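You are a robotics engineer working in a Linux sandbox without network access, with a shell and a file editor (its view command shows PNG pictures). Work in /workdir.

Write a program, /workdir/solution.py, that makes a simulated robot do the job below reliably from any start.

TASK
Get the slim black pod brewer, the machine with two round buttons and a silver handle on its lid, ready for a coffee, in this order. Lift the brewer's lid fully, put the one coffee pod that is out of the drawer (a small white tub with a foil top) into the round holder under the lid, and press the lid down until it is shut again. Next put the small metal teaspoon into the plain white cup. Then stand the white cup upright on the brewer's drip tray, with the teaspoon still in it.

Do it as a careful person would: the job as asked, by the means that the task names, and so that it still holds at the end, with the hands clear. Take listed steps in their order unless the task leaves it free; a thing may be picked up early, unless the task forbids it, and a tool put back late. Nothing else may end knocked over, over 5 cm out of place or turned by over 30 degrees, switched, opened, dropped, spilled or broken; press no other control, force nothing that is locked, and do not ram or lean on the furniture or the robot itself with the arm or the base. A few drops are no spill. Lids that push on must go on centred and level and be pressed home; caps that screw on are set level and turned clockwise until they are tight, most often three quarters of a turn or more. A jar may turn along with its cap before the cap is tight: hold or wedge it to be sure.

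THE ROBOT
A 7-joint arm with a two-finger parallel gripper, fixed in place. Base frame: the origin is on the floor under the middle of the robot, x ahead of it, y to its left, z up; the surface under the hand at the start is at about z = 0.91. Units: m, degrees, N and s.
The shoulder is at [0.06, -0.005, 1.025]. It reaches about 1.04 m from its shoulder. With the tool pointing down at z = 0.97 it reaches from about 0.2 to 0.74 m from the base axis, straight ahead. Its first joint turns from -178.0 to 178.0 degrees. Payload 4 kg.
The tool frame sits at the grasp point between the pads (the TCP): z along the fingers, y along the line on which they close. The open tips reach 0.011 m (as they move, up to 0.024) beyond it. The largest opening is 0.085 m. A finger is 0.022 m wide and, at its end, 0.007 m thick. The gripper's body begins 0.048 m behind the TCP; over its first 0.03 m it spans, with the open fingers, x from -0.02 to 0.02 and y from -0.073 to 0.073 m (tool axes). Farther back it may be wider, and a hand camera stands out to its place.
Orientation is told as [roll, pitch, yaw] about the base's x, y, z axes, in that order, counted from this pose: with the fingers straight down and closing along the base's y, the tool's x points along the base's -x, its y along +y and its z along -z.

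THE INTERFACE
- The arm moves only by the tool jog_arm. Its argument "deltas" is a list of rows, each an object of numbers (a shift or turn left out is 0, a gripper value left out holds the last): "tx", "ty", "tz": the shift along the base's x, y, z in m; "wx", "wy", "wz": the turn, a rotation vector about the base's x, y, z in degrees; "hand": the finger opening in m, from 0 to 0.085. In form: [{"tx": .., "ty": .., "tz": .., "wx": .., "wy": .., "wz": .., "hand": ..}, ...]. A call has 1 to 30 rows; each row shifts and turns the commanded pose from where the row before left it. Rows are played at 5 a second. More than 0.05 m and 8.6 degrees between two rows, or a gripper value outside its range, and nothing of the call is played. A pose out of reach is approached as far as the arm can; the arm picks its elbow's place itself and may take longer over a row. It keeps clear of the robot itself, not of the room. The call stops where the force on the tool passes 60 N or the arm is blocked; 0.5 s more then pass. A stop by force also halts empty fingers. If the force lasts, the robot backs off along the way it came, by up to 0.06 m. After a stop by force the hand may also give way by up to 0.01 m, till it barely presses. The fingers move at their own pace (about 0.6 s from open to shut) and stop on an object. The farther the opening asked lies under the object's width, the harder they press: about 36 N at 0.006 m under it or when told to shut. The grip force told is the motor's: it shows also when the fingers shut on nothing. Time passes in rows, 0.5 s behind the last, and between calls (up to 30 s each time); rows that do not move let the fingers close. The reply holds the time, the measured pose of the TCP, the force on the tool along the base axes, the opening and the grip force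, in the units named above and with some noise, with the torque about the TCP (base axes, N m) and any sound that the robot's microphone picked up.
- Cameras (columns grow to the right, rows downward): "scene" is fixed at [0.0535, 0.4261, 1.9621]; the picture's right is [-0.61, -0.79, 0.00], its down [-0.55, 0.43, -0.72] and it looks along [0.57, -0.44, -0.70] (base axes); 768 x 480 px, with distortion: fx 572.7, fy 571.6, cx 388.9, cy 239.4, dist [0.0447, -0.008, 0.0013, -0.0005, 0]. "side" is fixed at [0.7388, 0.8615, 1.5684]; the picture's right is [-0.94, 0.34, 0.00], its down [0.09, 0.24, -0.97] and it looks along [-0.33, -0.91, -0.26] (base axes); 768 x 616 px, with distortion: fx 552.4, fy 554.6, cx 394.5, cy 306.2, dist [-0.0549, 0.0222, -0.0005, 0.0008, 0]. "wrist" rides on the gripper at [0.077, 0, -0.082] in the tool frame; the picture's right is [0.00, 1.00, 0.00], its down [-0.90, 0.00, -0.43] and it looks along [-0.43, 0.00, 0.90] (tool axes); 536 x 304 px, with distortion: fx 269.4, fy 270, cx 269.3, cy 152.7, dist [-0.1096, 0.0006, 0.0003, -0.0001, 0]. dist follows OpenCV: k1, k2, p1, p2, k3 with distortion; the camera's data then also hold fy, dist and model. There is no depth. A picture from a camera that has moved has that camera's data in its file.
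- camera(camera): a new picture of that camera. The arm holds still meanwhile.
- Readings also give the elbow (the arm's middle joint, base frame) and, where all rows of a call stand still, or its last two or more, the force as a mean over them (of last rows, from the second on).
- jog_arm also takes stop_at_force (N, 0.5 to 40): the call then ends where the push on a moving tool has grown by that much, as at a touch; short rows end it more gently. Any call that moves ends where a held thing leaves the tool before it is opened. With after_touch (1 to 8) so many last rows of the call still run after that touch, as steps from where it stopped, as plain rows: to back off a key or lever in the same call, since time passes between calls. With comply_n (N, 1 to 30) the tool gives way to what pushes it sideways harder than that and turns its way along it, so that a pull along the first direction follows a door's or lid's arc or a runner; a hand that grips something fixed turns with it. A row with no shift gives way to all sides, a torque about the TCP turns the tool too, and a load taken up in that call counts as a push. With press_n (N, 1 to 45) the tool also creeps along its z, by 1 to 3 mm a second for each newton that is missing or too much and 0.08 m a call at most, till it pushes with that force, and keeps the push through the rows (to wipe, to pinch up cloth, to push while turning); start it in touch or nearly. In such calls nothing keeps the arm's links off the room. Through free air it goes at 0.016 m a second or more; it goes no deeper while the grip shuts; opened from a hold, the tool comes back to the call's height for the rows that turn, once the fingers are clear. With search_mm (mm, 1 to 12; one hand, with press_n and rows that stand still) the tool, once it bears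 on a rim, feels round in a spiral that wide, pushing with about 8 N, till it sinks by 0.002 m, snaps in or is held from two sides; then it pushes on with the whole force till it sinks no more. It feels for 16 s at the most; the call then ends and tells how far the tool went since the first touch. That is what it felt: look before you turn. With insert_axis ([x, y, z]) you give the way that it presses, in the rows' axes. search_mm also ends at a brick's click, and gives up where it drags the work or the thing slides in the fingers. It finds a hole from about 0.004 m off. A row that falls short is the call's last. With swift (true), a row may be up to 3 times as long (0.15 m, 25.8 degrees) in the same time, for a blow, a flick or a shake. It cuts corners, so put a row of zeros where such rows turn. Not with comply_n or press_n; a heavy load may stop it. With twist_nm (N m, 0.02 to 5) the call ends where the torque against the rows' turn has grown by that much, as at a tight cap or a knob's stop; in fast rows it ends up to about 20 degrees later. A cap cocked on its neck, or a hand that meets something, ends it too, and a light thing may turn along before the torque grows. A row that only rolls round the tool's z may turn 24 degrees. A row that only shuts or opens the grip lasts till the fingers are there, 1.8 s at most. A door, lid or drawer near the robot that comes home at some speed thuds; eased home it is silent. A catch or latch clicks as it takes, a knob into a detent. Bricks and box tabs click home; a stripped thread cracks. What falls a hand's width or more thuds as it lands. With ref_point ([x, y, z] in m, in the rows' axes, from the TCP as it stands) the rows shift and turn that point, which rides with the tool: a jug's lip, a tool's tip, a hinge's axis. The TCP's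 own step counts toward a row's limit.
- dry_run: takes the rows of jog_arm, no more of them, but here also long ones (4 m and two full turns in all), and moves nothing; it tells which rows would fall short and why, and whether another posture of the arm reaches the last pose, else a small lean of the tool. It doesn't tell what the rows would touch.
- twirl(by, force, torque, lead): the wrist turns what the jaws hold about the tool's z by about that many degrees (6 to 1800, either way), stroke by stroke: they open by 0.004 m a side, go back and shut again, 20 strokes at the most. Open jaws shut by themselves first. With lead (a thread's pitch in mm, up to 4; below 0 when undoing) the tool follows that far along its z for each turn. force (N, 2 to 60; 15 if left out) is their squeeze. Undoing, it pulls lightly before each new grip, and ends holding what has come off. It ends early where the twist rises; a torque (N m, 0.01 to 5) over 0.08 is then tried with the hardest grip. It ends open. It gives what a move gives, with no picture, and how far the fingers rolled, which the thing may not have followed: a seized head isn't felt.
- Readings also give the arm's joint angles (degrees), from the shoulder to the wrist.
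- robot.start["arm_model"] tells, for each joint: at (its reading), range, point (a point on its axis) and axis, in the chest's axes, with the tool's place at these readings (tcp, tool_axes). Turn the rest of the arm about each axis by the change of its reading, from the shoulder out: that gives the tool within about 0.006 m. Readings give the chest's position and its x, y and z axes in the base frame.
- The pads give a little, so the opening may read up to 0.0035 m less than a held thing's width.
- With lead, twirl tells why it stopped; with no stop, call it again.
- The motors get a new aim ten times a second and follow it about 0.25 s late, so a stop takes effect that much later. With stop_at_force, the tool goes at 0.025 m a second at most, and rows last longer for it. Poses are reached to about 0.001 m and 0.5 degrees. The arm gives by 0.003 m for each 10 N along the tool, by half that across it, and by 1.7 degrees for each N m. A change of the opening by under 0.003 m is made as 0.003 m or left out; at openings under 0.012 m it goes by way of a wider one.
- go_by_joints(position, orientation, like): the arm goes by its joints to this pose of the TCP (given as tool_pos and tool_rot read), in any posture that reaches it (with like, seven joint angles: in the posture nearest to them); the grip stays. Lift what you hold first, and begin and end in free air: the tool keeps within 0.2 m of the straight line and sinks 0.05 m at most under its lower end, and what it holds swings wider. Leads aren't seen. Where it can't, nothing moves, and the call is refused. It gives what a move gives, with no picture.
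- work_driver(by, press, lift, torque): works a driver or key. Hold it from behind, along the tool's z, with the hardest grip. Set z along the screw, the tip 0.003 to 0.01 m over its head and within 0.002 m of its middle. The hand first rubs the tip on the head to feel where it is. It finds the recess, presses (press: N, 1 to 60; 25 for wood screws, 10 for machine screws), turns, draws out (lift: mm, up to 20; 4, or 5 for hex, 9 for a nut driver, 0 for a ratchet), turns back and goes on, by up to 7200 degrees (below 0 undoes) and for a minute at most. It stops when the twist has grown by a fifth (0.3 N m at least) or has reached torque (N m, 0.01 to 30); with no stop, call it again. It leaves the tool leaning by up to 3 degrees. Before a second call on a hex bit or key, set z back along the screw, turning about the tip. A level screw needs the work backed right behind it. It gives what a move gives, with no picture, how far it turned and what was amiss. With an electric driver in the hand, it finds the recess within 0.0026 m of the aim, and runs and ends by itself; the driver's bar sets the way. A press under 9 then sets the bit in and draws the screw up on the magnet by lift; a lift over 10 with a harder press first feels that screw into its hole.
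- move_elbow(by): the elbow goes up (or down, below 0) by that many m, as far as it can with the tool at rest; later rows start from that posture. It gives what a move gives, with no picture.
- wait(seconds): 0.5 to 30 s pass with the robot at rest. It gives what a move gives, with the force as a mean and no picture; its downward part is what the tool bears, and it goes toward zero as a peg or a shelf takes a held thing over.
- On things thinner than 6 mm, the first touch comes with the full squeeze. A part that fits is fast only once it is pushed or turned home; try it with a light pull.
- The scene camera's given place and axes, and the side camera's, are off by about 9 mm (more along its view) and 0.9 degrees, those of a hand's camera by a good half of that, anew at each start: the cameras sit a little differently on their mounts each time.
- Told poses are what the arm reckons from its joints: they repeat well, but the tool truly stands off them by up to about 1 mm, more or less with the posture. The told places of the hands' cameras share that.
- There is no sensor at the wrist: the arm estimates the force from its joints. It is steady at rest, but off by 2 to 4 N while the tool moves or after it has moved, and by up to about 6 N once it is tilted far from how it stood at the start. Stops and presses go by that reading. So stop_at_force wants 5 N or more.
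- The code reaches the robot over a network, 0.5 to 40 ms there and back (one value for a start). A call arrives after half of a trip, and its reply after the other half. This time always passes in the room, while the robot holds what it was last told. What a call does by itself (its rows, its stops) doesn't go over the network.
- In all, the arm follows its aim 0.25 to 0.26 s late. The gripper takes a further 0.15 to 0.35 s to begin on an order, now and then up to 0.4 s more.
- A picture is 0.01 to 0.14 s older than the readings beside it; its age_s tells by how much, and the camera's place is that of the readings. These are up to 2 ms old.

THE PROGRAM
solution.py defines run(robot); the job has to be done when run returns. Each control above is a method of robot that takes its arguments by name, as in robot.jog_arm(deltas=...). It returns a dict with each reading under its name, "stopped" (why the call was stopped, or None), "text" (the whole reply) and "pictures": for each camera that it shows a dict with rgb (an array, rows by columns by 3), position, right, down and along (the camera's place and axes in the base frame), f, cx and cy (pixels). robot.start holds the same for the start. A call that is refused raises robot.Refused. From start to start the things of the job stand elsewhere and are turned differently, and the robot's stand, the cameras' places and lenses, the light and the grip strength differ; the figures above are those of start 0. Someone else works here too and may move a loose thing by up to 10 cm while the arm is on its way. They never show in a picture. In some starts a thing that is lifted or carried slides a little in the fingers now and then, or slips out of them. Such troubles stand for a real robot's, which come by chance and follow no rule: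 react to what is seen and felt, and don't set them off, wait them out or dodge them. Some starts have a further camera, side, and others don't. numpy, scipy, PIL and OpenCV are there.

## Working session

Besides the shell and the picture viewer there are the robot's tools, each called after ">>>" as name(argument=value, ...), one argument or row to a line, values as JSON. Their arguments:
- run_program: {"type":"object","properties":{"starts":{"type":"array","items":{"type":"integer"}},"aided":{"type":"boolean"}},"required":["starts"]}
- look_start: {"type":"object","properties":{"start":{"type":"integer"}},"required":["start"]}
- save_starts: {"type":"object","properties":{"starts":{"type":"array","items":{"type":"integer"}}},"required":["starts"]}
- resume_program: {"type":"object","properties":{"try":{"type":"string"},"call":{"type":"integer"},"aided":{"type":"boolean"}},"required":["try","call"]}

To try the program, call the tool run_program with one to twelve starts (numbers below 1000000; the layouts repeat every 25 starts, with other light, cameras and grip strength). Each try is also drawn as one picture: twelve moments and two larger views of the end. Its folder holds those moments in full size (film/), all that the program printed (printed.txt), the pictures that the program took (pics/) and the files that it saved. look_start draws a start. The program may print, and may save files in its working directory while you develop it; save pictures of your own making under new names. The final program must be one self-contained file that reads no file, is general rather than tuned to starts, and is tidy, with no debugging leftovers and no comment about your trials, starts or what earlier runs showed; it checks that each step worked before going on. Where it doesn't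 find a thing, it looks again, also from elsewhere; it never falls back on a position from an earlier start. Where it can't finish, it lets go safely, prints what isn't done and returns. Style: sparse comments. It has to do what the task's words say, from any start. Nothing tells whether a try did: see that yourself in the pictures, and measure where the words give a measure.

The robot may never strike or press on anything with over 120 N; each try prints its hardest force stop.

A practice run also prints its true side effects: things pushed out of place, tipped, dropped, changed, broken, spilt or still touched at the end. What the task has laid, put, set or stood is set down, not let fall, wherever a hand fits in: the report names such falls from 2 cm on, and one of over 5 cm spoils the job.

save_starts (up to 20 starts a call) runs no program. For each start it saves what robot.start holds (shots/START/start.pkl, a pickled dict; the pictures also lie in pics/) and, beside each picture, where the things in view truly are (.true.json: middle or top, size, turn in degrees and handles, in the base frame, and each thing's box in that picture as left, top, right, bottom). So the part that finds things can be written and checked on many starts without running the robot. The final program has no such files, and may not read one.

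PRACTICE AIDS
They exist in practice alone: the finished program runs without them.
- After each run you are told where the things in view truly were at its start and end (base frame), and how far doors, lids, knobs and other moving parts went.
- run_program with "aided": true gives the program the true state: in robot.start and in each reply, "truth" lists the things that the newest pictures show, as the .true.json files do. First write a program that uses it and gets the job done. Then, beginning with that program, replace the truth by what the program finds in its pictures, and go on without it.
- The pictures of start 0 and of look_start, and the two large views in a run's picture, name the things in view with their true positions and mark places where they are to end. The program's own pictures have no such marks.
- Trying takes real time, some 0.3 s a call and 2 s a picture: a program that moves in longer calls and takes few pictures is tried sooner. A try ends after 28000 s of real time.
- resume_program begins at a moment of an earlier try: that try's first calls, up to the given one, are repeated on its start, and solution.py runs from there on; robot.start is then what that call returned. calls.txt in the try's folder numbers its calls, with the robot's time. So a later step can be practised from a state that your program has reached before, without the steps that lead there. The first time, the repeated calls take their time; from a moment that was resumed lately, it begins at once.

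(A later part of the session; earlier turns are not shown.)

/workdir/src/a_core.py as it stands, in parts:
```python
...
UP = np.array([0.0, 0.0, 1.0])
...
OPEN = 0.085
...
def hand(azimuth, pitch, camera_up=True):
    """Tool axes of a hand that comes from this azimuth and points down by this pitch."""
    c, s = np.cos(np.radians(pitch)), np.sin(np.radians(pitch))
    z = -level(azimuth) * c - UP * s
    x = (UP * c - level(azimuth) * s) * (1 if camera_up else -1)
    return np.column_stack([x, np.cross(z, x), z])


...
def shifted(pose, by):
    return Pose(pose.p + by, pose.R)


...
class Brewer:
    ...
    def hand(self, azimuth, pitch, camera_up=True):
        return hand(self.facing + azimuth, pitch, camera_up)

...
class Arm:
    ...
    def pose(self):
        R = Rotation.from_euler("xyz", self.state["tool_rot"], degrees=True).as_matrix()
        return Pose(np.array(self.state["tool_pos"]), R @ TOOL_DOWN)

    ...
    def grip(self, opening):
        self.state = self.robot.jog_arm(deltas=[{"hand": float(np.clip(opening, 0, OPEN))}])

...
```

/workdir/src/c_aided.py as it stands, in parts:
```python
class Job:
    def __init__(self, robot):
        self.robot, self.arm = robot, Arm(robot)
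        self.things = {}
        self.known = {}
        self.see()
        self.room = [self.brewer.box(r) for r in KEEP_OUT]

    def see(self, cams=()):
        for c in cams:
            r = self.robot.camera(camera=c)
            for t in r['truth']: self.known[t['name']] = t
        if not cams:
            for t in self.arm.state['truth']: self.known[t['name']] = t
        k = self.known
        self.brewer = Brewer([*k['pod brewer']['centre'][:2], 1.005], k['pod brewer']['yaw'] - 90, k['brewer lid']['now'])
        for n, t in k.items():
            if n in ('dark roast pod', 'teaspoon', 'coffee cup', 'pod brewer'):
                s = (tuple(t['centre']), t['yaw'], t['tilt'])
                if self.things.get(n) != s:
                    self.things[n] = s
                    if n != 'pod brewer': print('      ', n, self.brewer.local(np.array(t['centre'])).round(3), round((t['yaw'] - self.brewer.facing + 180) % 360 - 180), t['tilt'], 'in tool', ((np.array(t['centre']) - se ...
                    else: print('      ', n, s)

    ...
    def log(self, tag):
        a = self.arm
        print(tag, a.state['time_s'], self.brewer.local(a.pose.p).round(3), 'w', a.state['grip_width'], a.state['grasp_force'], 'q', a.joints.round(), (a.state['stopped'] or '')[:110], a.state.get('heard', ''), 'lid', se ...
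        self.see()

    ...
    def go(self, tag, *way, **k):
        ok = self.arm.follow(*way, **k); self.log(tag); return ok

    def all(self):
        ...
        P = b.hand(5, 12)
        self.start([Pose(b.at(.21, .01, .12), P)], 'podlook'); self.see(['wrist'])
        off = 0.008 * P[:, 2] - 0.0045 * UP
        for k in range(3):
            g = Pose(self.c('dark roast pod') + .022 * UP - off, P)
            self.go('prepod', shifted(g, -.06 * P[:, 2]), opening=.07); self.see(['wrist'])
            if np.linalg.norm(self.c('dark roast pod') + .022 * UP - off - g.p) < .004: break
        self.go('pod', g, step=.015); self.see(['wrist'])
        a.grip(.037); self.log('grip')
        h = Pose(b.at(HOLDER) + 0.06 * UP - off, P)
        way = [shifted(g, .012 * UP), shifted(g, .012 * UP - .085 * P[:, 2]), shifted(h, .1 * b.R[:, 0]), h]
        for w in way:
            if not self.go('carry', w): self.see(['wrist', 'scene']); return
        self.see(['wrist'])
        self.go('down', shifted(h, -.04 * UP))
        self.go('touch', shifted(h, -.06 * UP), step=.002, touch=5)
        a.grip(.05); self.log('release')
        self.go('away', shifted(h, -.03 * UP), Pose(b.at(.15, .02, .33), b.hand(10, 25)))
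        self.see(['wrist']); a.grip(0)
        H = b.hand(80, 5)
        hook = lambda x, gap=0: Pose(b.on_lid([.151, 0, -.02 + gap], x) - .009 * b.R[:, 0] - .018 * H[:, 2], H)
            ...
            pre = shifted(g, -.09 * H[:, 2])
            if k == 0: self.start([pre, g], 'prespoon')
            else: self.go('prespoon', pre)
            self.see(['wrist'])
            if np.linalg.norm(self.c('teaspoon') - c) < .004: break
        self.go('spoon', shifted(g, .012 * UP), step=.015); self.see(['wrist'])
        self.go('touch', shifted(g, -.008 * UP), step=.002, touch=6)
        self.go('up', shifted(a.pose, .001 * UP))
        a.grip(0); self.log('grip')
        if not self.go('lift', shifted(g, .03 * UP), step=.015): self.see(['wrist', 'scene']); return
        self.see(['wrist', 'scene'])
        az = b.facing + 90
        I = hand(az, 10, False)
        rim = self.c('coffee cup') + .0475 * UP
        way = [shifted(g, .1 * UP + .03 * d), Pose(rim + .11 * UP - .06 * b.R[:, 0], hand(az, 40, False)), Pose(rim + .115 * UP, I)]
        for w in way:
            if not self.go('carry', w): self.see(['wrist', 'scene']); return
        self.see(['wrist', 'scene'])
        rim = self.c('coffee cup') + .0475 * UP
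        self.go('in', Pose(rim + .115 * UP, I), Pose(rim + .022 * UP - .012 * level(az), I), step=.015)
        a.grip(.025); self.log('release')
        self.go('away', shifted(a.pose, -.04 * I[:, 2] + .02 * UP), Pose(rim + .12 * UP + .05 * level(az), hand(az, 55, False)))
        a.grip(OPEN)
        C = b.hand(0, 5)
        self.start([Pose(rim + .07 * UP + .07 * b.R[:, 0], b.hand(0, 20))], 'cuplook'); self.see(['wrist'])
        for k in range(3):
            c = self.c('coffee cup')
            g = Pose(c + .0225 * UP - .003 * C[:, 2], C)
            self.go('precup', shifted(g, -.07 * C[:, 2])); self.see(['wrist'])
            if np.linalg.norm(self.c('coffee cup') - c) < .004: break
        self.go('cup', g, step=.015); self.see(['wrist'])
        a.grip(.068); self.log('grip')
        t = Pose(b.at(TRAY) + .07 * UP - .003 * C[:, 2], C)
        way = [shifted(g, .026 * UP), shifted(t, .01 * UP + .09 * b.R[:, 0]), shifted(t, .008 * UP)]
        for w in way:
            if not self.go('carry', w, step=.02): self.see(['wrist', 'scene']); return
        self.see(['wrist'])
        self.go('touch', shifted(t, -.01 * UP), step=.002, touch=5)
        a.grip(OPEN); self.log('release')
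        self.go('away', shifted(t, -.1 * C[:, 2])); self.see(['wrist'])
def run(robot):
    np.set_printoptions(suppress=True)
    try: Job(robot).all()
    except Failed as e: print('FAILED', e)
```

```bash
cd /workdir/runs; for s in 0 4; do echo == $s; cut -c1-150 009_start$s/printed.txt | sed -n '6,75p'; done; ls 009_start5 009_start5/film
```

```text
== 0
out 1.7 [0.121 0.35  0.204] w 0.0853 0.1 q [   7.   -3.   12.   79.    1.  104. -175.]   lid 0.0
swing look True cost 0.59 want [ 61.  20.  -0.  65.  65.  93. -86.] 8.3 [0.201 0.019 0.31 ] w 0.0853 0.1 q [ 60.  20.  -2.  65.  66.  94. -86.]   lid 
look2 11.0 [0.199 0.04  0.25 ] w 0.0 28.7 q [  67.   24.    3.   86.   77.   94. -111.]   lid 0.0
under 12.1 [0.158 0.006 0.232] w 0.0 29.0 q [  63.   27.    6.   94.   88.   87. -120.]   lid 0.0
lift 16.8 [0.072 0.005 0.405] w 0.0 29.1 q [ 54.  18.   9.  74.  88.  76. -92.]   lid 0.0
       dark roast pod [ 0.09  -0.001  0.039] 0 0 in tool [-0.366 -0.01  -0.015]
back 19.1 [0.167 0.021 0.33 ] w 0.0853 0.1 q [ 58.  23.   2.  57.  65.  95. -81.]   lid 80.0
       dark roast pod [0.089 0.    0.038] 0 0 in tool [-0.231 -0.009  0.195]
       pod brewer ((0.679, 0.135, 1.131), -135.0, 0)
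swing podlook True cost 0.26 want [  64.   38.   -0.   84.   72.   95. -124.] 22.0 [0.209 0.01  0.12 ] w 0.0853 0.1 q [  64.   38.    2.   84.   72.  
prepod 23.1 [0.156 0.007 0.078] w 0.0705 0.0 q [  60.   40.    3.   90.   75.   87. -130.]   lid 80.0
       dark roast pod [0.062 0.006 0.038] 0 0 in tool [-0.02   0.007  0.1  ]
       dark roast pod [0.059 0.006 0.038] 0 0 in tool [-0.019  0.008  0.103]
prepod 24.0 [0.125 0.012 0.08 ] w 0.0705 0.2 q [  57.   38.    4.   92.   76.   84. -130.]   lid 80.0
       dark roast pod [0.033 0.013 0.038] -1 0 in tool [-0.022  0.009  0.099]
prepod 25.0 [0.098 0.018 0.079] w 0.0705 0.1 q [  55.   38.    5.   94.   78.   81. -131.]   lid 80.0
pod 26.3 [0.041 0.013 0.065] w 0.0705 0.1 q [  49.   39.    7.   95.   82.   74. -132.]   lid 80.0
grip 27.5 [0.041 0.014 0.065] w 0.042 19.4 q [  49.   39.    7.   95.   82.   74. -132.]   lid 80.0
       dark roast pod [0.033 0.013 0.038] -2 0 in tool [-0.025 -0.     0.014]
carry 28.2 [0.04  0.013 0.075] w 0.042 20.1 q [  50.   39.    7.   94.   83.   76. -132.]   lid 80.0
       dark roast pod [0.031 0.013 0.048] -2 2 in tool [-0.025  0.     0.015]
       pod brewer ((0.68, 0.134, 1.131), -135.0, 0)
carry 29.5 [0.124 0.022 0.099] w 0.042 19.8 q [  57.   35.    4.   93.   76.   83. -128.]   lid 80.0
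       dark roast pod [0.115 0.021 0.071] -1 1 in tool [-0.025 -0.     0.015]
       pod brewer ((0.68, 0.135, 1.131), -135.0, 0)
carry 32.0 [0.172 0.001 0.317] w 0.0415 18.8 q [ 62.  30.   4.  61.  75.  97. -92.]   lid 79.9
       dark roast pod [0.17  0.002 0.291] 2 24 in tool [-0.025  0.001  0.007]
carry 33.3 [0.073 0.002 0.318] w 0.0415 18.7 q [ 52.  27.   6.  65.  76.  86. -91.]   lid 79.9
       dark roast pod [0.07  0.004 0.292] 2 24 in tool [-0.025  0.002  0.008]
down 34.4 [0.07  0.002 0.294] w 0.0425 22.0 q [ 51.  27.   4.  70.  78.  85. -97.]   lid 79.9
       dark roast pod [0.069 0.003 0.272] 2 33 in tool [-0.021  0.003  0.005]
       pod brewer ((0.679, 0.133, 1.132), -135.0, 1)
touch 35.7 [0.069 0.    0.293] w 0.0428 22.9 q [ 51.  27.   4.  70.  78.  85. -98.] stopped in row 4: the force on the tool changed by as much as was 
       dark roast pod [0.067 0.002 0.272] 2 36 in tool [-0.02   0.002  0.004]
       pod brewer ((0.678, 0.134, 1.131), -135.0, 0)
release 36.8 [0.068 0.    0.293] w 0.0505 0.0 q [ 51.  27.   4.  70.  78.  85. -98.]   lid 79.9
       dark roast pod [0.065 0.    0.269] -2 44 in tool [-0.023  0.     0.007]
away 38.3 [0.15  0.019 0.33 ] w 0.0505 0.0 q [ 55.  23.  -1.  58.  66.  94. -81.]   lid 79.9
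       dark roast pod [ 0.062 -0.002  0.262] -11 50 in tool [-0.023 -0.006  0.111]
swing hook True cost 1.26 want [ 55.  -9.  60.  89. -68.  42.  75.] 50.4 [0.036 0.096 0.44 ] w 0.0 28.3 q [ 53. -11.  57.  90. -66.  41.  75.]   lid 7
hook 54.9 [0.129 0.017 0.383] w 0.0 28.3 q [ 64. -12.  45. 103. -80.  15.  90.]   lid 79.9
       dark roast pod [ 0.066 -0.     0.224] 8 0 in tool [-0.157  0.058  0.041]
       pod brewer ((0.678, 0.135, 1.131), -134.0, 0)
swing press True cost 1.08 want [ 53.  17.  -0.  59.  68.  84. -73.] 66.8 [0.127 0.005 0.389] w 0.0 28.8 q [ 53.  17.   0.  60.  67.  83. -73.]   lid 
press 68.9 [0.156 0.003 0.297] w 0.0 29.5 q [ 56.  17.  -0.  76.  70.  81. -90.]   lid 26.1
home 72.1 [0.154 0.004 0.283] w 0.0 28.1 q [ 56.  17.  -0.  80.  71.  80. -94.] stopped in row 12: the force on the tool changed by as much as was ask
away 73.2 [0.2   0.027 0.309] w 0.0848 0.1 q [ 61.  15.  -2.  76.  70.  88. -90.]   lid -0.0
swing spoonlook True cost 0.18 want [  62.   17.   -0.   87.   57.   97. -111.] 74.9 [0.201 0.116 0.19 ] w 0.0848 0.2 q [  61.   17.   -1.   87.   57.
spoonlook2 76.5 [0.101 0.15  0.17 ] w 0.0848 0.1 q [  49.   11.    3.   95.   56.   82. -104.]   lid -0.0
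swing prespoon True cost 0.43 want [  -1.   20.   -0.   72.  -12.   77. -133.] 82.8 [0.016 0.121 0.109] w 0.0352 0.0 q [  -2.   20.   -2.   71.  -12. 
spoon 84.5 [0.015 0.096 0.037] w 0.0352 0.1 q [   0.   24.   -2.   79.  -12.   65. -133.]   lid -0.0
touch 87.1 [0.015 0.095 0.025] w 0.0355 0.3 q [   0.   24.   -2.   81.  -12.   63. -132.] stopped in row 10: the force on the tool changed by as much 
up 87.8 [0.015 0.095 0.026] w 0.0352 0.1 q [   0.   24.   -2.   81.  -12.   63. -132.]   lid -0.0
grip 89.1 [0.015 0.095 0.027] w 0.01 35.9 q [   0.   24.   -2.   81.  -12.   63. -132.]   lid -0.0
       teaspoon [0.016 0.135 0.003] -2 0 in tool [0.045 0.    0.011]
lift 90.1 [0.015 0.096 0.054] w 0.01 36.4 q [   1.   23.   -1.   77.  -12.   67. -133.]   lid -0.0
       teaspoon [0.015 0.136 0.03 ] -2 0 in tool [ 0.045 -0.001  0.011]
carry 91.4 [0.016 0.125 0.125] w 0.01 36.0 q [  -1.   20.   -0.   70.  -13.   79. -133.]   lid -0.0
       teaspoon [0.017 0.165 0.101] -2 0 in tool [0.045 0.    0.011]
carry 92.9 [0.086 0.133 0.205] w 0.01 35.7 q [ -14.   -1.   -0.   98.  -48.   62. -106.]   lid -0.0
       teaspoon [0.086 0.154 0.164] -2 33 in tool [ 0.045 -0.     0.01 ]
carry 94.4 [0.146 0.133 0.211] w 0.01 35.3 q [-14.  -6.   5. 130. -95.  63. -57.]   lid -0.0
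       teaspoon [0.146 0.13  0.165] -2 63 in tool [0.044 0.    0.011]
in 96.6 [0.146 0.121 0.118] w 0.01 35.5 q [ -13.    8.    5.  140. -109.   68.  -31.]   lid -0.0
       teaspoon [0.146 0.117 0.071] -1 63 in tool [ 0.045 -0.     0.012]
release 97.7 [0.146 0.121 0.118] w 0.0248 0.2 q [ -13.    8.    5.  140. -109.   68.  -31.]   lid -0.0
       teaspoon [0.149 0.113 0.066] 2 65 in tool [0.05  0.003 0.016]
       coffee cup [0.147 0.132 0.048] -1 0 in tool [0.07  0.    0.001]
away 100.3 [0.146 0.182 0.217] w 0.0248 0.0 q [ -29.   -7.  -20.   90.  -31.   75. -124.]   lid -0.0
swing cuplook True cost 0.69 want [  67.   21.    0.   96.   62.   99. -123.] 107.9 [0.216 0.131 0.166] w 0.0853 0.0 q [  66.   21.   -1.   96.   62. 
== 4
out 1.7 [0.12  0.286 0.205] w 0.0853 0.0 q [   2.   -6.   12.   82.    1.  104. -170.]   lid 0.0
swing look True cost 1.20 want [ 18.  11. -60.  83.  74. 106. -96.] 6.9 [0.2  0.02 0.31] w 0.0853 0.0 q [ 22.  12. -55.  81.  74. 105. -96.]   lid 0.0
look2 9.8 [0.2   0.041 0.251] w 0.0 18.0 q [  35.   17.  -45.  101.   82.  112. -119.]   lid 0.0
under 11.1 [0.157 0.006 0.232] w 0.0 17.9 q [  35.   20.  -36.  110.   93.  104. -128.]   lid 0.0
lift 15.8 [0.071 0.006 0.406] w 0.0 17.5 q [ 23.   6. -30.  90.  94.  83. -96.]   lid 0.0
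       dark roast pod [ 0.089 -0.     0.038] 0 0 in tool [-0.368 -0.01  -0.014]
back 17.9 [0.169 0.021 0.33 ] w 0.0853 0.0 q [ 32.  12. -36.  76.  72. 104. -91.]   lid 80.0
swing podlook True cost 0.40 want [  68.   28.    0.  104.   69.   95. -134.] 20.8 [0.21 0.01 0.12] w 0.0853 0.0 q [  68.   28.    0.  104.   69.   95
prepod 22.0 [0.155 0.005 0.079] w 0.0705 0.3 q [  62.   31.    2.  109.   73.   87. -140.]   lid 80.0
pod 23.3 [0.097 0.001 0.067] w 0.0705 0.0 q [  56.   31.    5.  111.   79.   80. -142.]   lid 80.0
grip 25.1 [0.097 0.001 0.067] w 0.0416 20.2 q [  56.   31.    5.  112.   80.   80. -142.]   lid 80.0
       dark roast pod [0.09  0.001 0.038] 0 0 in tool [-0.027  0.     0.013]
carry 25.9 [0.097 0.    0.078] w 0.0416 20.7 q [  56.   30.    5.  110.   79.   80. -140.]   lid 80.0
       dark roast pod [ 0.089 -0.     0.049] -1 0 in tool [-0.027  0.     0.013]
carry 27.2 [0.18  0.008 0.096] w 0.0416 20.4 q [  65.   29.    1.  107.   71.   90. -138.]   lid 80.0
       dark roast pod [0.173 0.007 0.067] -1 0 in tool [-0.027 -0.     0.014]
carry 29.5 [0.172 0.    0.319] w 0.0416 20.7 q [  64.   16.    2.   81.   76.  100. -100.]   lid 80.0
       dark roast pod [ 0.165 -0.001  0.29 ] -1 0 in tool [-0.027 -0.     0.013]
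carry 30.9 [0.073 0.001 0.318] w 0.0416 20.3 q [ 54.  13.   6.  86.  77.  86. -98.]   lid 80.0
       dark roast pod [ 0.065 -0.     0.289] 0 0 in tool [-0.026 -0.     0.014]
down 31.8 [0.073 0.001 0.278] w 0.0416 20.4 q [  54.   14.    6.   92.   78.   85. -105.]   lid 80.0
       dark roast pod [ 0.065 -0.     0.249] -1 0 in tool [-0.027 -0.     0.013]
touch 34.1 [0.072 0.    0.267] w 0.0416 20.4 q [  54.   15.    6.   93.   78.   84. -107.] stopped in row 9: the force on the tool changed by as much 
       dark roast pod [ 0.065 -0.     0.239] 0 0 in tool [-0.026  0.     0.013]
release 35.2 [0.072 0.    0.267] w 0.0504 0.1 q [  54.   15.    6.   93.   78.   84. -107.]   lid 80.0
       dark roast pod [0.066 0.001 0.224] 4 0 in tool [-0.041  0.001  0.015]
away 36.7 [0.151 0.02  0.33 ] w 0.0504 0.0 q [ 58.   8.   0.  77.  65.  94. -87.]   lid 80.0
swing hook True cost 1.28 want [ 40. -18.  52.  92. -61.  50.  74.] 49.2 [0.037 0.097 0.44 ] w 0.0 16.6 q [ 39. -20.  51.  94. -60.  50.  74.]   lid 8
hook 53.5 [0.13  0.018 0.384] w 0.0 16.9 q [ 40. -22.  30. 110. -66.  23.  78.]   lid 80.0
swing press True cost 0.97 want [ 55.   3.   0.  77.  68.  84. -77.] 65.3 [0.128 0.007 0.389] w 0.0 17.3 q [ 54.   3.  -1.  77.  68.  84. -77.]   lid 
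press 67.4 [0.157 0.007 0.298] w 0.0 17.1 q [ 56.   4.  -4.  93.  71.  84. -95.]   lid 27.5
home 70.3 [0.155 0.006 0.283] w 0.0 12.0 q [ 56.   4.  -4.  96.  71.  82. -97.] stopped in row 12: the force on the tool changed by as much as was ask
away 71.9 [0.2  0.03 0.31] w 0.0853 0.0 q [ 60.   2.  -8.  92.  70.  92. -95.]   lid -0.0
swing spoonlook True cost 1.27 want [   8.   11.  -70.  102.   60.  110. -124.] 75.9 [0.2  0.12 0.19] w 0.0853 0.0 q [  14.   13.  -64.  101.   61.  1
spoonlook2 77.4 [0.099 0.151 0.169] w 0.0853 0.0 q [  -6.   -2.  -50.  108.   55.   80. -104.]   lid -0.0
swing prespoon True cost 0.43 want [ -11.   11.   -0.   84.  -14.   76. -122.] 83.9 [0.015 0.122 0.111] w 0.0348 0.0 q [ -14.   11.   -4.   84.  -13. 
spoon 85.8 [0.015 0.096 0.036] w 0.0348 0.1 q [ -12.   15.   -4.   92.  -14.   63. -121.]   lid -0.0
touch 88.1 [0.014 0.096 0.026] w 0.0348 0.1 q [ -12.   16.   -4.   94.  -14.   61. -121.] stopped in row 9: the force on the tool changed by as much a
up 88.8 [0.015 0.096 0.027] w 0.0348 0.0 q [ -12.   16.   -4.   94.  -14.   61. -121.]   lid -0.0
grip 89.9 [0.015 0.096 0.027] w 0.0099 21.8 q [ -12.   16.   -4.   94.  -14.   61. -121.]   lid -0.0
       teaspoon [0.015 0.135 0.003] 0 0 in tool [ 0.045 -0.     0.011]
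lift 90.8 [0.015 0.096 0.054] w 0.0099 21.9 q [ -11.   15.   -4.   90.  -13.   66. -124.]   lid -0.0
       teaspoon [0.015 0.136 0.03 ] 0 1 in tool [ 0.046 -0.     0.011]
carry 92.2 [0.015 0.126 0.125] w 0.0099 21.4 q [ -13.   11.   -2.   82.  -14.   78. -122.]   lid -0.0
       teaspoon [0.014 0.165 0.101] 0 0 in tool [ 0.045 -0.     0.011]
carry 93.7 [0.085 0.135 0.206] w 0.0099 21.5 q [-25.  -7.   6. 103. -50.  75. -94.]   lid -0.0
       teaspoon [0.085 0.156 0.164] 0 33 in tool [ 0.045 -0.     0.011]
carry 95.3 [0.144 0.135 0.21 ] w 0.0099 21.9 q [-27. -10.  17. 132. -80.  82. -58.]   lid -0.0
       teaspoon [0.144 0.132 0.163] 0 63 in tool [ 0.045 -0.     0.011]
in 97.4 [0.145 0.123 0.118] w 0.0099 22.2 q [-26.   4.  18. 144. -85.  82. -32.]   lid -0.0
       teaspoon [0.145 0.12  0.072] 0 62 in tool [ 0.045 -0.     0.012]
release 98.5 [0.145 0.123 0.118] w 0.0252 0.1 q [-26.   4.  18. 144. -85.  82. -32.]   lid -0.0
       teaspoon [0.145 0.117 0.066] 0 65 in tool [ 0.05  -0.     0.015]
away 100.9 [0.146 0.185 0.215] w 0.0252 0.1 q [ -34.  -14.   -6.   97.  -35.   87. -108.]   lid -0.0
swing cuplook True cost 1.61 want [  29.   15.  -55.  112.   61.  114. -137.] 108.6 [0.215 0.135 0.166] w 0.0853 0.1 q [  33.   16.  -50.  110.   62. 
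precup 110.0 [0.217 0.136 0.077] w 0.0853 0.0 q [  56.   33.  -27.  123.   61.  111. -165.]   lid -0.0
cup 111.5 [0.148 0.134 0.07 ] w 0.0853 0.0 q [  57.   30.  -12.  129.   69.   98. -161.]   lid -0.0
grip 112.6 [0.148 0.134 0.07 ] w 0.0712 5.6 q [  57.   30.  -12.  129.   69.   98. -161.]   lid -0.0
       coffee cup [0.144 0.134 0.048] 0 0 in tool [-0.022 -0.     0.006]
carry 113.5 [0.148 0.135 0.097] w 0.0712 4.8 q [  56.   25.  -12.  128.   70.  100. -156.]   lid -0.0
       teaspoon [0.145 0.117 0.093] 1 65 in tool [-0.004 -0.018  0.004]
       coffee cup [0.145 0.135 0.075] 1 0 in tool [-0.022  0.     0.005]
carry 115.4 [0.161 0.    0.096] w 0.0712 5.2 q [  55.   36.   -9.  103.   77.  102. -142.]   lid -0.0
       teaspoon [ 0.158 -0.018  0.092] 0 65 in tool [-0.004 -0.018  0.004]
       coffee cup [0.157 0.    0.074] 0 0 in tool [-0.022 -0.     0.006]
carry 116.9 [0.071 0.    0.095] w 0.0712 5.0 q [  46.   34.   -6.  107.   85.   92. -142.]   lid -0.0
       teaspoon [ 0.067 -0.018  0.091] 1 65 in tool [-0.003 -0.018  0.004]
       coffee cup [ 0.068 -0.     0.072] 1 0 in tool [-0.022 -0.     0.005]
touch 118.9 [0.071 0.001 0.085] w 0.0707 5.3 q [  46.   36.   -5.  107.   85.   92. -144.] stopped in row 7: the force on the tool changed by as much 
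       teaspoon [ 0.067 -0.018  0.083] 0 65 in tool [-0.002 -0.018  0.004]
009_start5:
calls.txt
film
film.png
pics
printed.txt
solution.py

009_start5/film:
00_0s.png
01_7s.png
02_7s.png
03_13s.png
04_18s.png
05_27s.png
06_27s.png
07_33s.png
08_39s.png
09_41s.png
10_41s.png
11_41s.png
```

View /workdir/runs/009_start0/film.png

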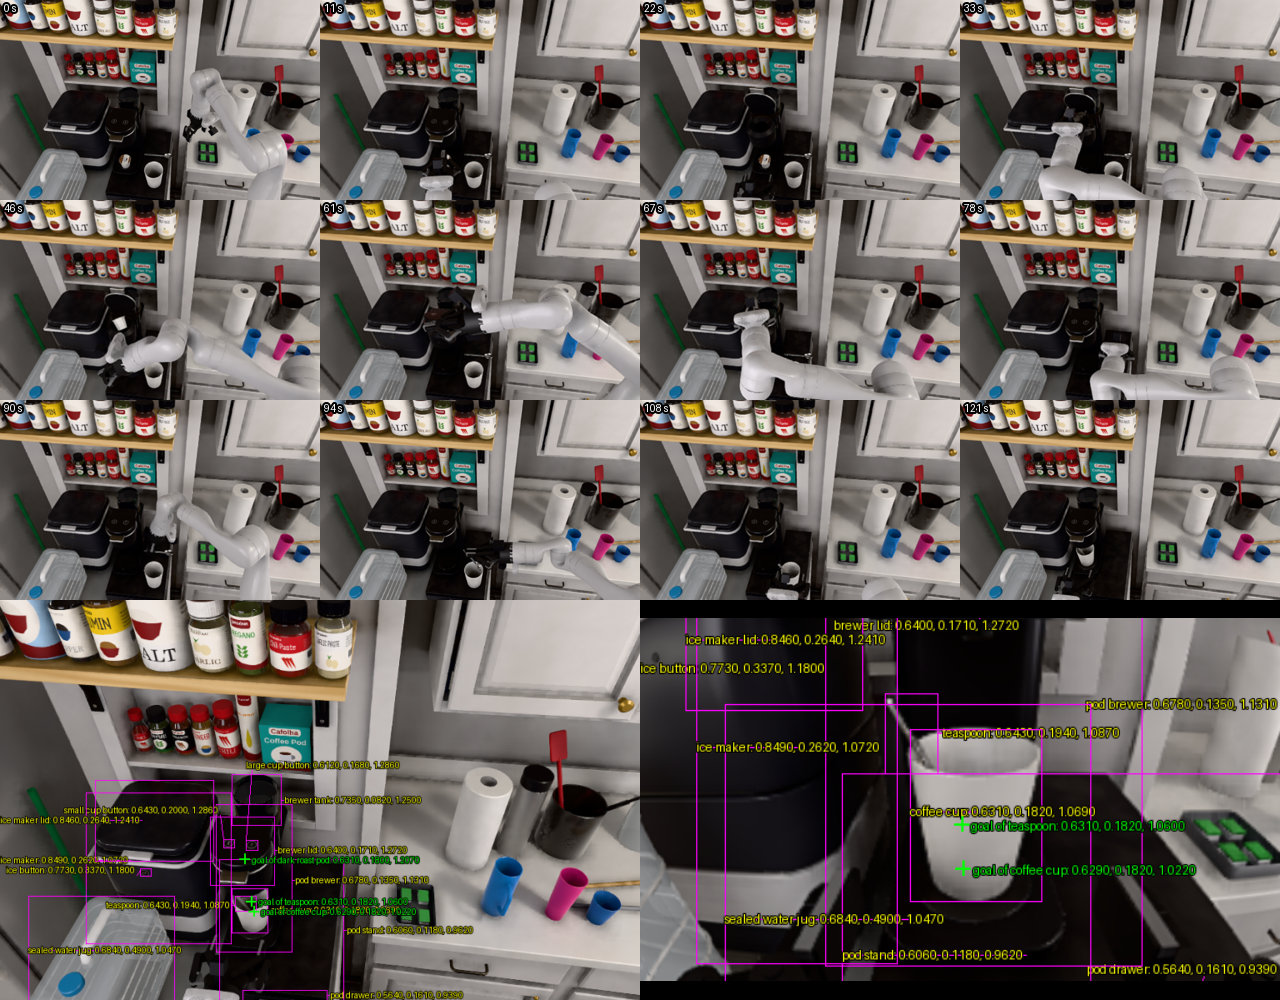

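```bash
cd /workdir; ls runs/009_start0/pics | head -12; ls runs/009_start0/pics | wc -l; cat runs/009_start0/pics/*_wrist.json | head -40 | tr -d '\n ' | cut -c1-600; echo; cd src; python3 - <<'E'
s=open('c_aided.py').read()
s=s.replace("""    try: Job(robot).all()
    except Failed as e: print('FAILED', e)""","""    import sys, json
    old = sys.stdout; sys.stdout = open('log.txt', 'w')
    try: Job(robot).all()
    except Failed as e: print('FAILED', e)
    sys.stdout.close(); sys.stdout = old
    json.dump(SHOTS, open('shots.json', 'w'))""")
s=s.replace("""            for t in r['truth']: self.known[t['name']] = t
        if not""","""            for t in r['truth']: self.known[t['name']] = t
            SHOTS.append(dict(cam=c, tag=self.tag, pos=r['pictures'][c]['position'], w=self.arm.opening, p=self.arm.pose.p.tolist(), R=self.arm.pose.R.tolist(), truth={n: t for n, t in self.known.items() if n in ('dark roast pod', 'teaspoon', 'coffee cup', 'pod brewer', 'brewer lid')}))
        if not""")
s=s.replace("class Job:","SHOTS = []\n\n\nclass Job:\n    tag = ''")
s=s.replace("        a = self.arm\n        print(tag","        a = self.arm; self.tag = tag.split(' True')[0]\n        print(tag")
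s=s.replace("""        a.grip(.037); self.log('grip')""","""        a.grip(.037); self.log('grip'); self.see(['wrist'])""")
s=s.replace("""        a.grip(0); self.log('grip')""","""        a.grip(0); self.log('grip'); self.see(['wrist'])""")
s=s.replace("""        a.grip(.068); self.log('grip')""","""        a.grip(.068); self.log('grip'); self.see(['wrist'])""")
s=s.replace("""        a.grip(OPEN)
        C = b.hand(0, 5)""","""        self.go('clear', shifted(a.pose, .04 * UP + .04 * b.R[:, 0]), opening=OPEN); self.see(['wrist'])
        C = b.hand(0, 5)""")
s=s.replace("self.see(['wrist', 'scene']); return","self.see(['wrist', 'scene']); self.robot.wait(seconds=2); self.see(['scene']); return")
s=s.replace("SHOTS.append(dict(cam=c, tag=self.tag, pos=r['pictures'][c]['position']","SHOTS.append(dict(cam=c, tag=self.tag, pos=list(map(float, r['pictures'][c]['position']))")
s=s.replace("    import sys, json\n","    import sys, json\n    SHOTS.clear()\n")
open('c_aided.py','w').write(s)
E
cat a_core.py c_aided.py > ../solution.py
```

```text
000_scene.json
000_scene.png
000_side.json
000_side.png
000_wrist.json
000_wrist.png
006_wrist.json
006_wrist.png
008_wrist.json
008_wrist.png
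011_wrist.json
011_wrist.png
56
{"position":[0.4112,-0.0992,1.2105],"right":[-0.0012,1.0,0.0008],"down":[0.9029,0.0008,0.43],"along":[0.43,0.0013,-0.9029],"f":269.4,"cx":269.3,"cy":152.7,"fy":270.0,"dist":[-0.1096,0.0006,0.0003,-0.0001,0],"model":"radial","age_s":0.034}{"position":[0.4876,0.2834,1.4195],"right":[-0.4971,-0.8676,0.003],"down":[-0.6716,0.3826,-0.6344],"along":[0.5494,-0.3174,-0.7729],"f":269.4,"cx":269.3,"cy":152.7,"fy":270.0,"dist":[-0.1096,0.0006,0.0003,-0.0001,0],"model":"radial","age_s":0.015}{"position":[0.4877,0.2825,1.4193],"right":[-0.4965,-0.868,0.0024],"down":[-0.6718,0.3825,-0.6344],"along":[0.5497,
```

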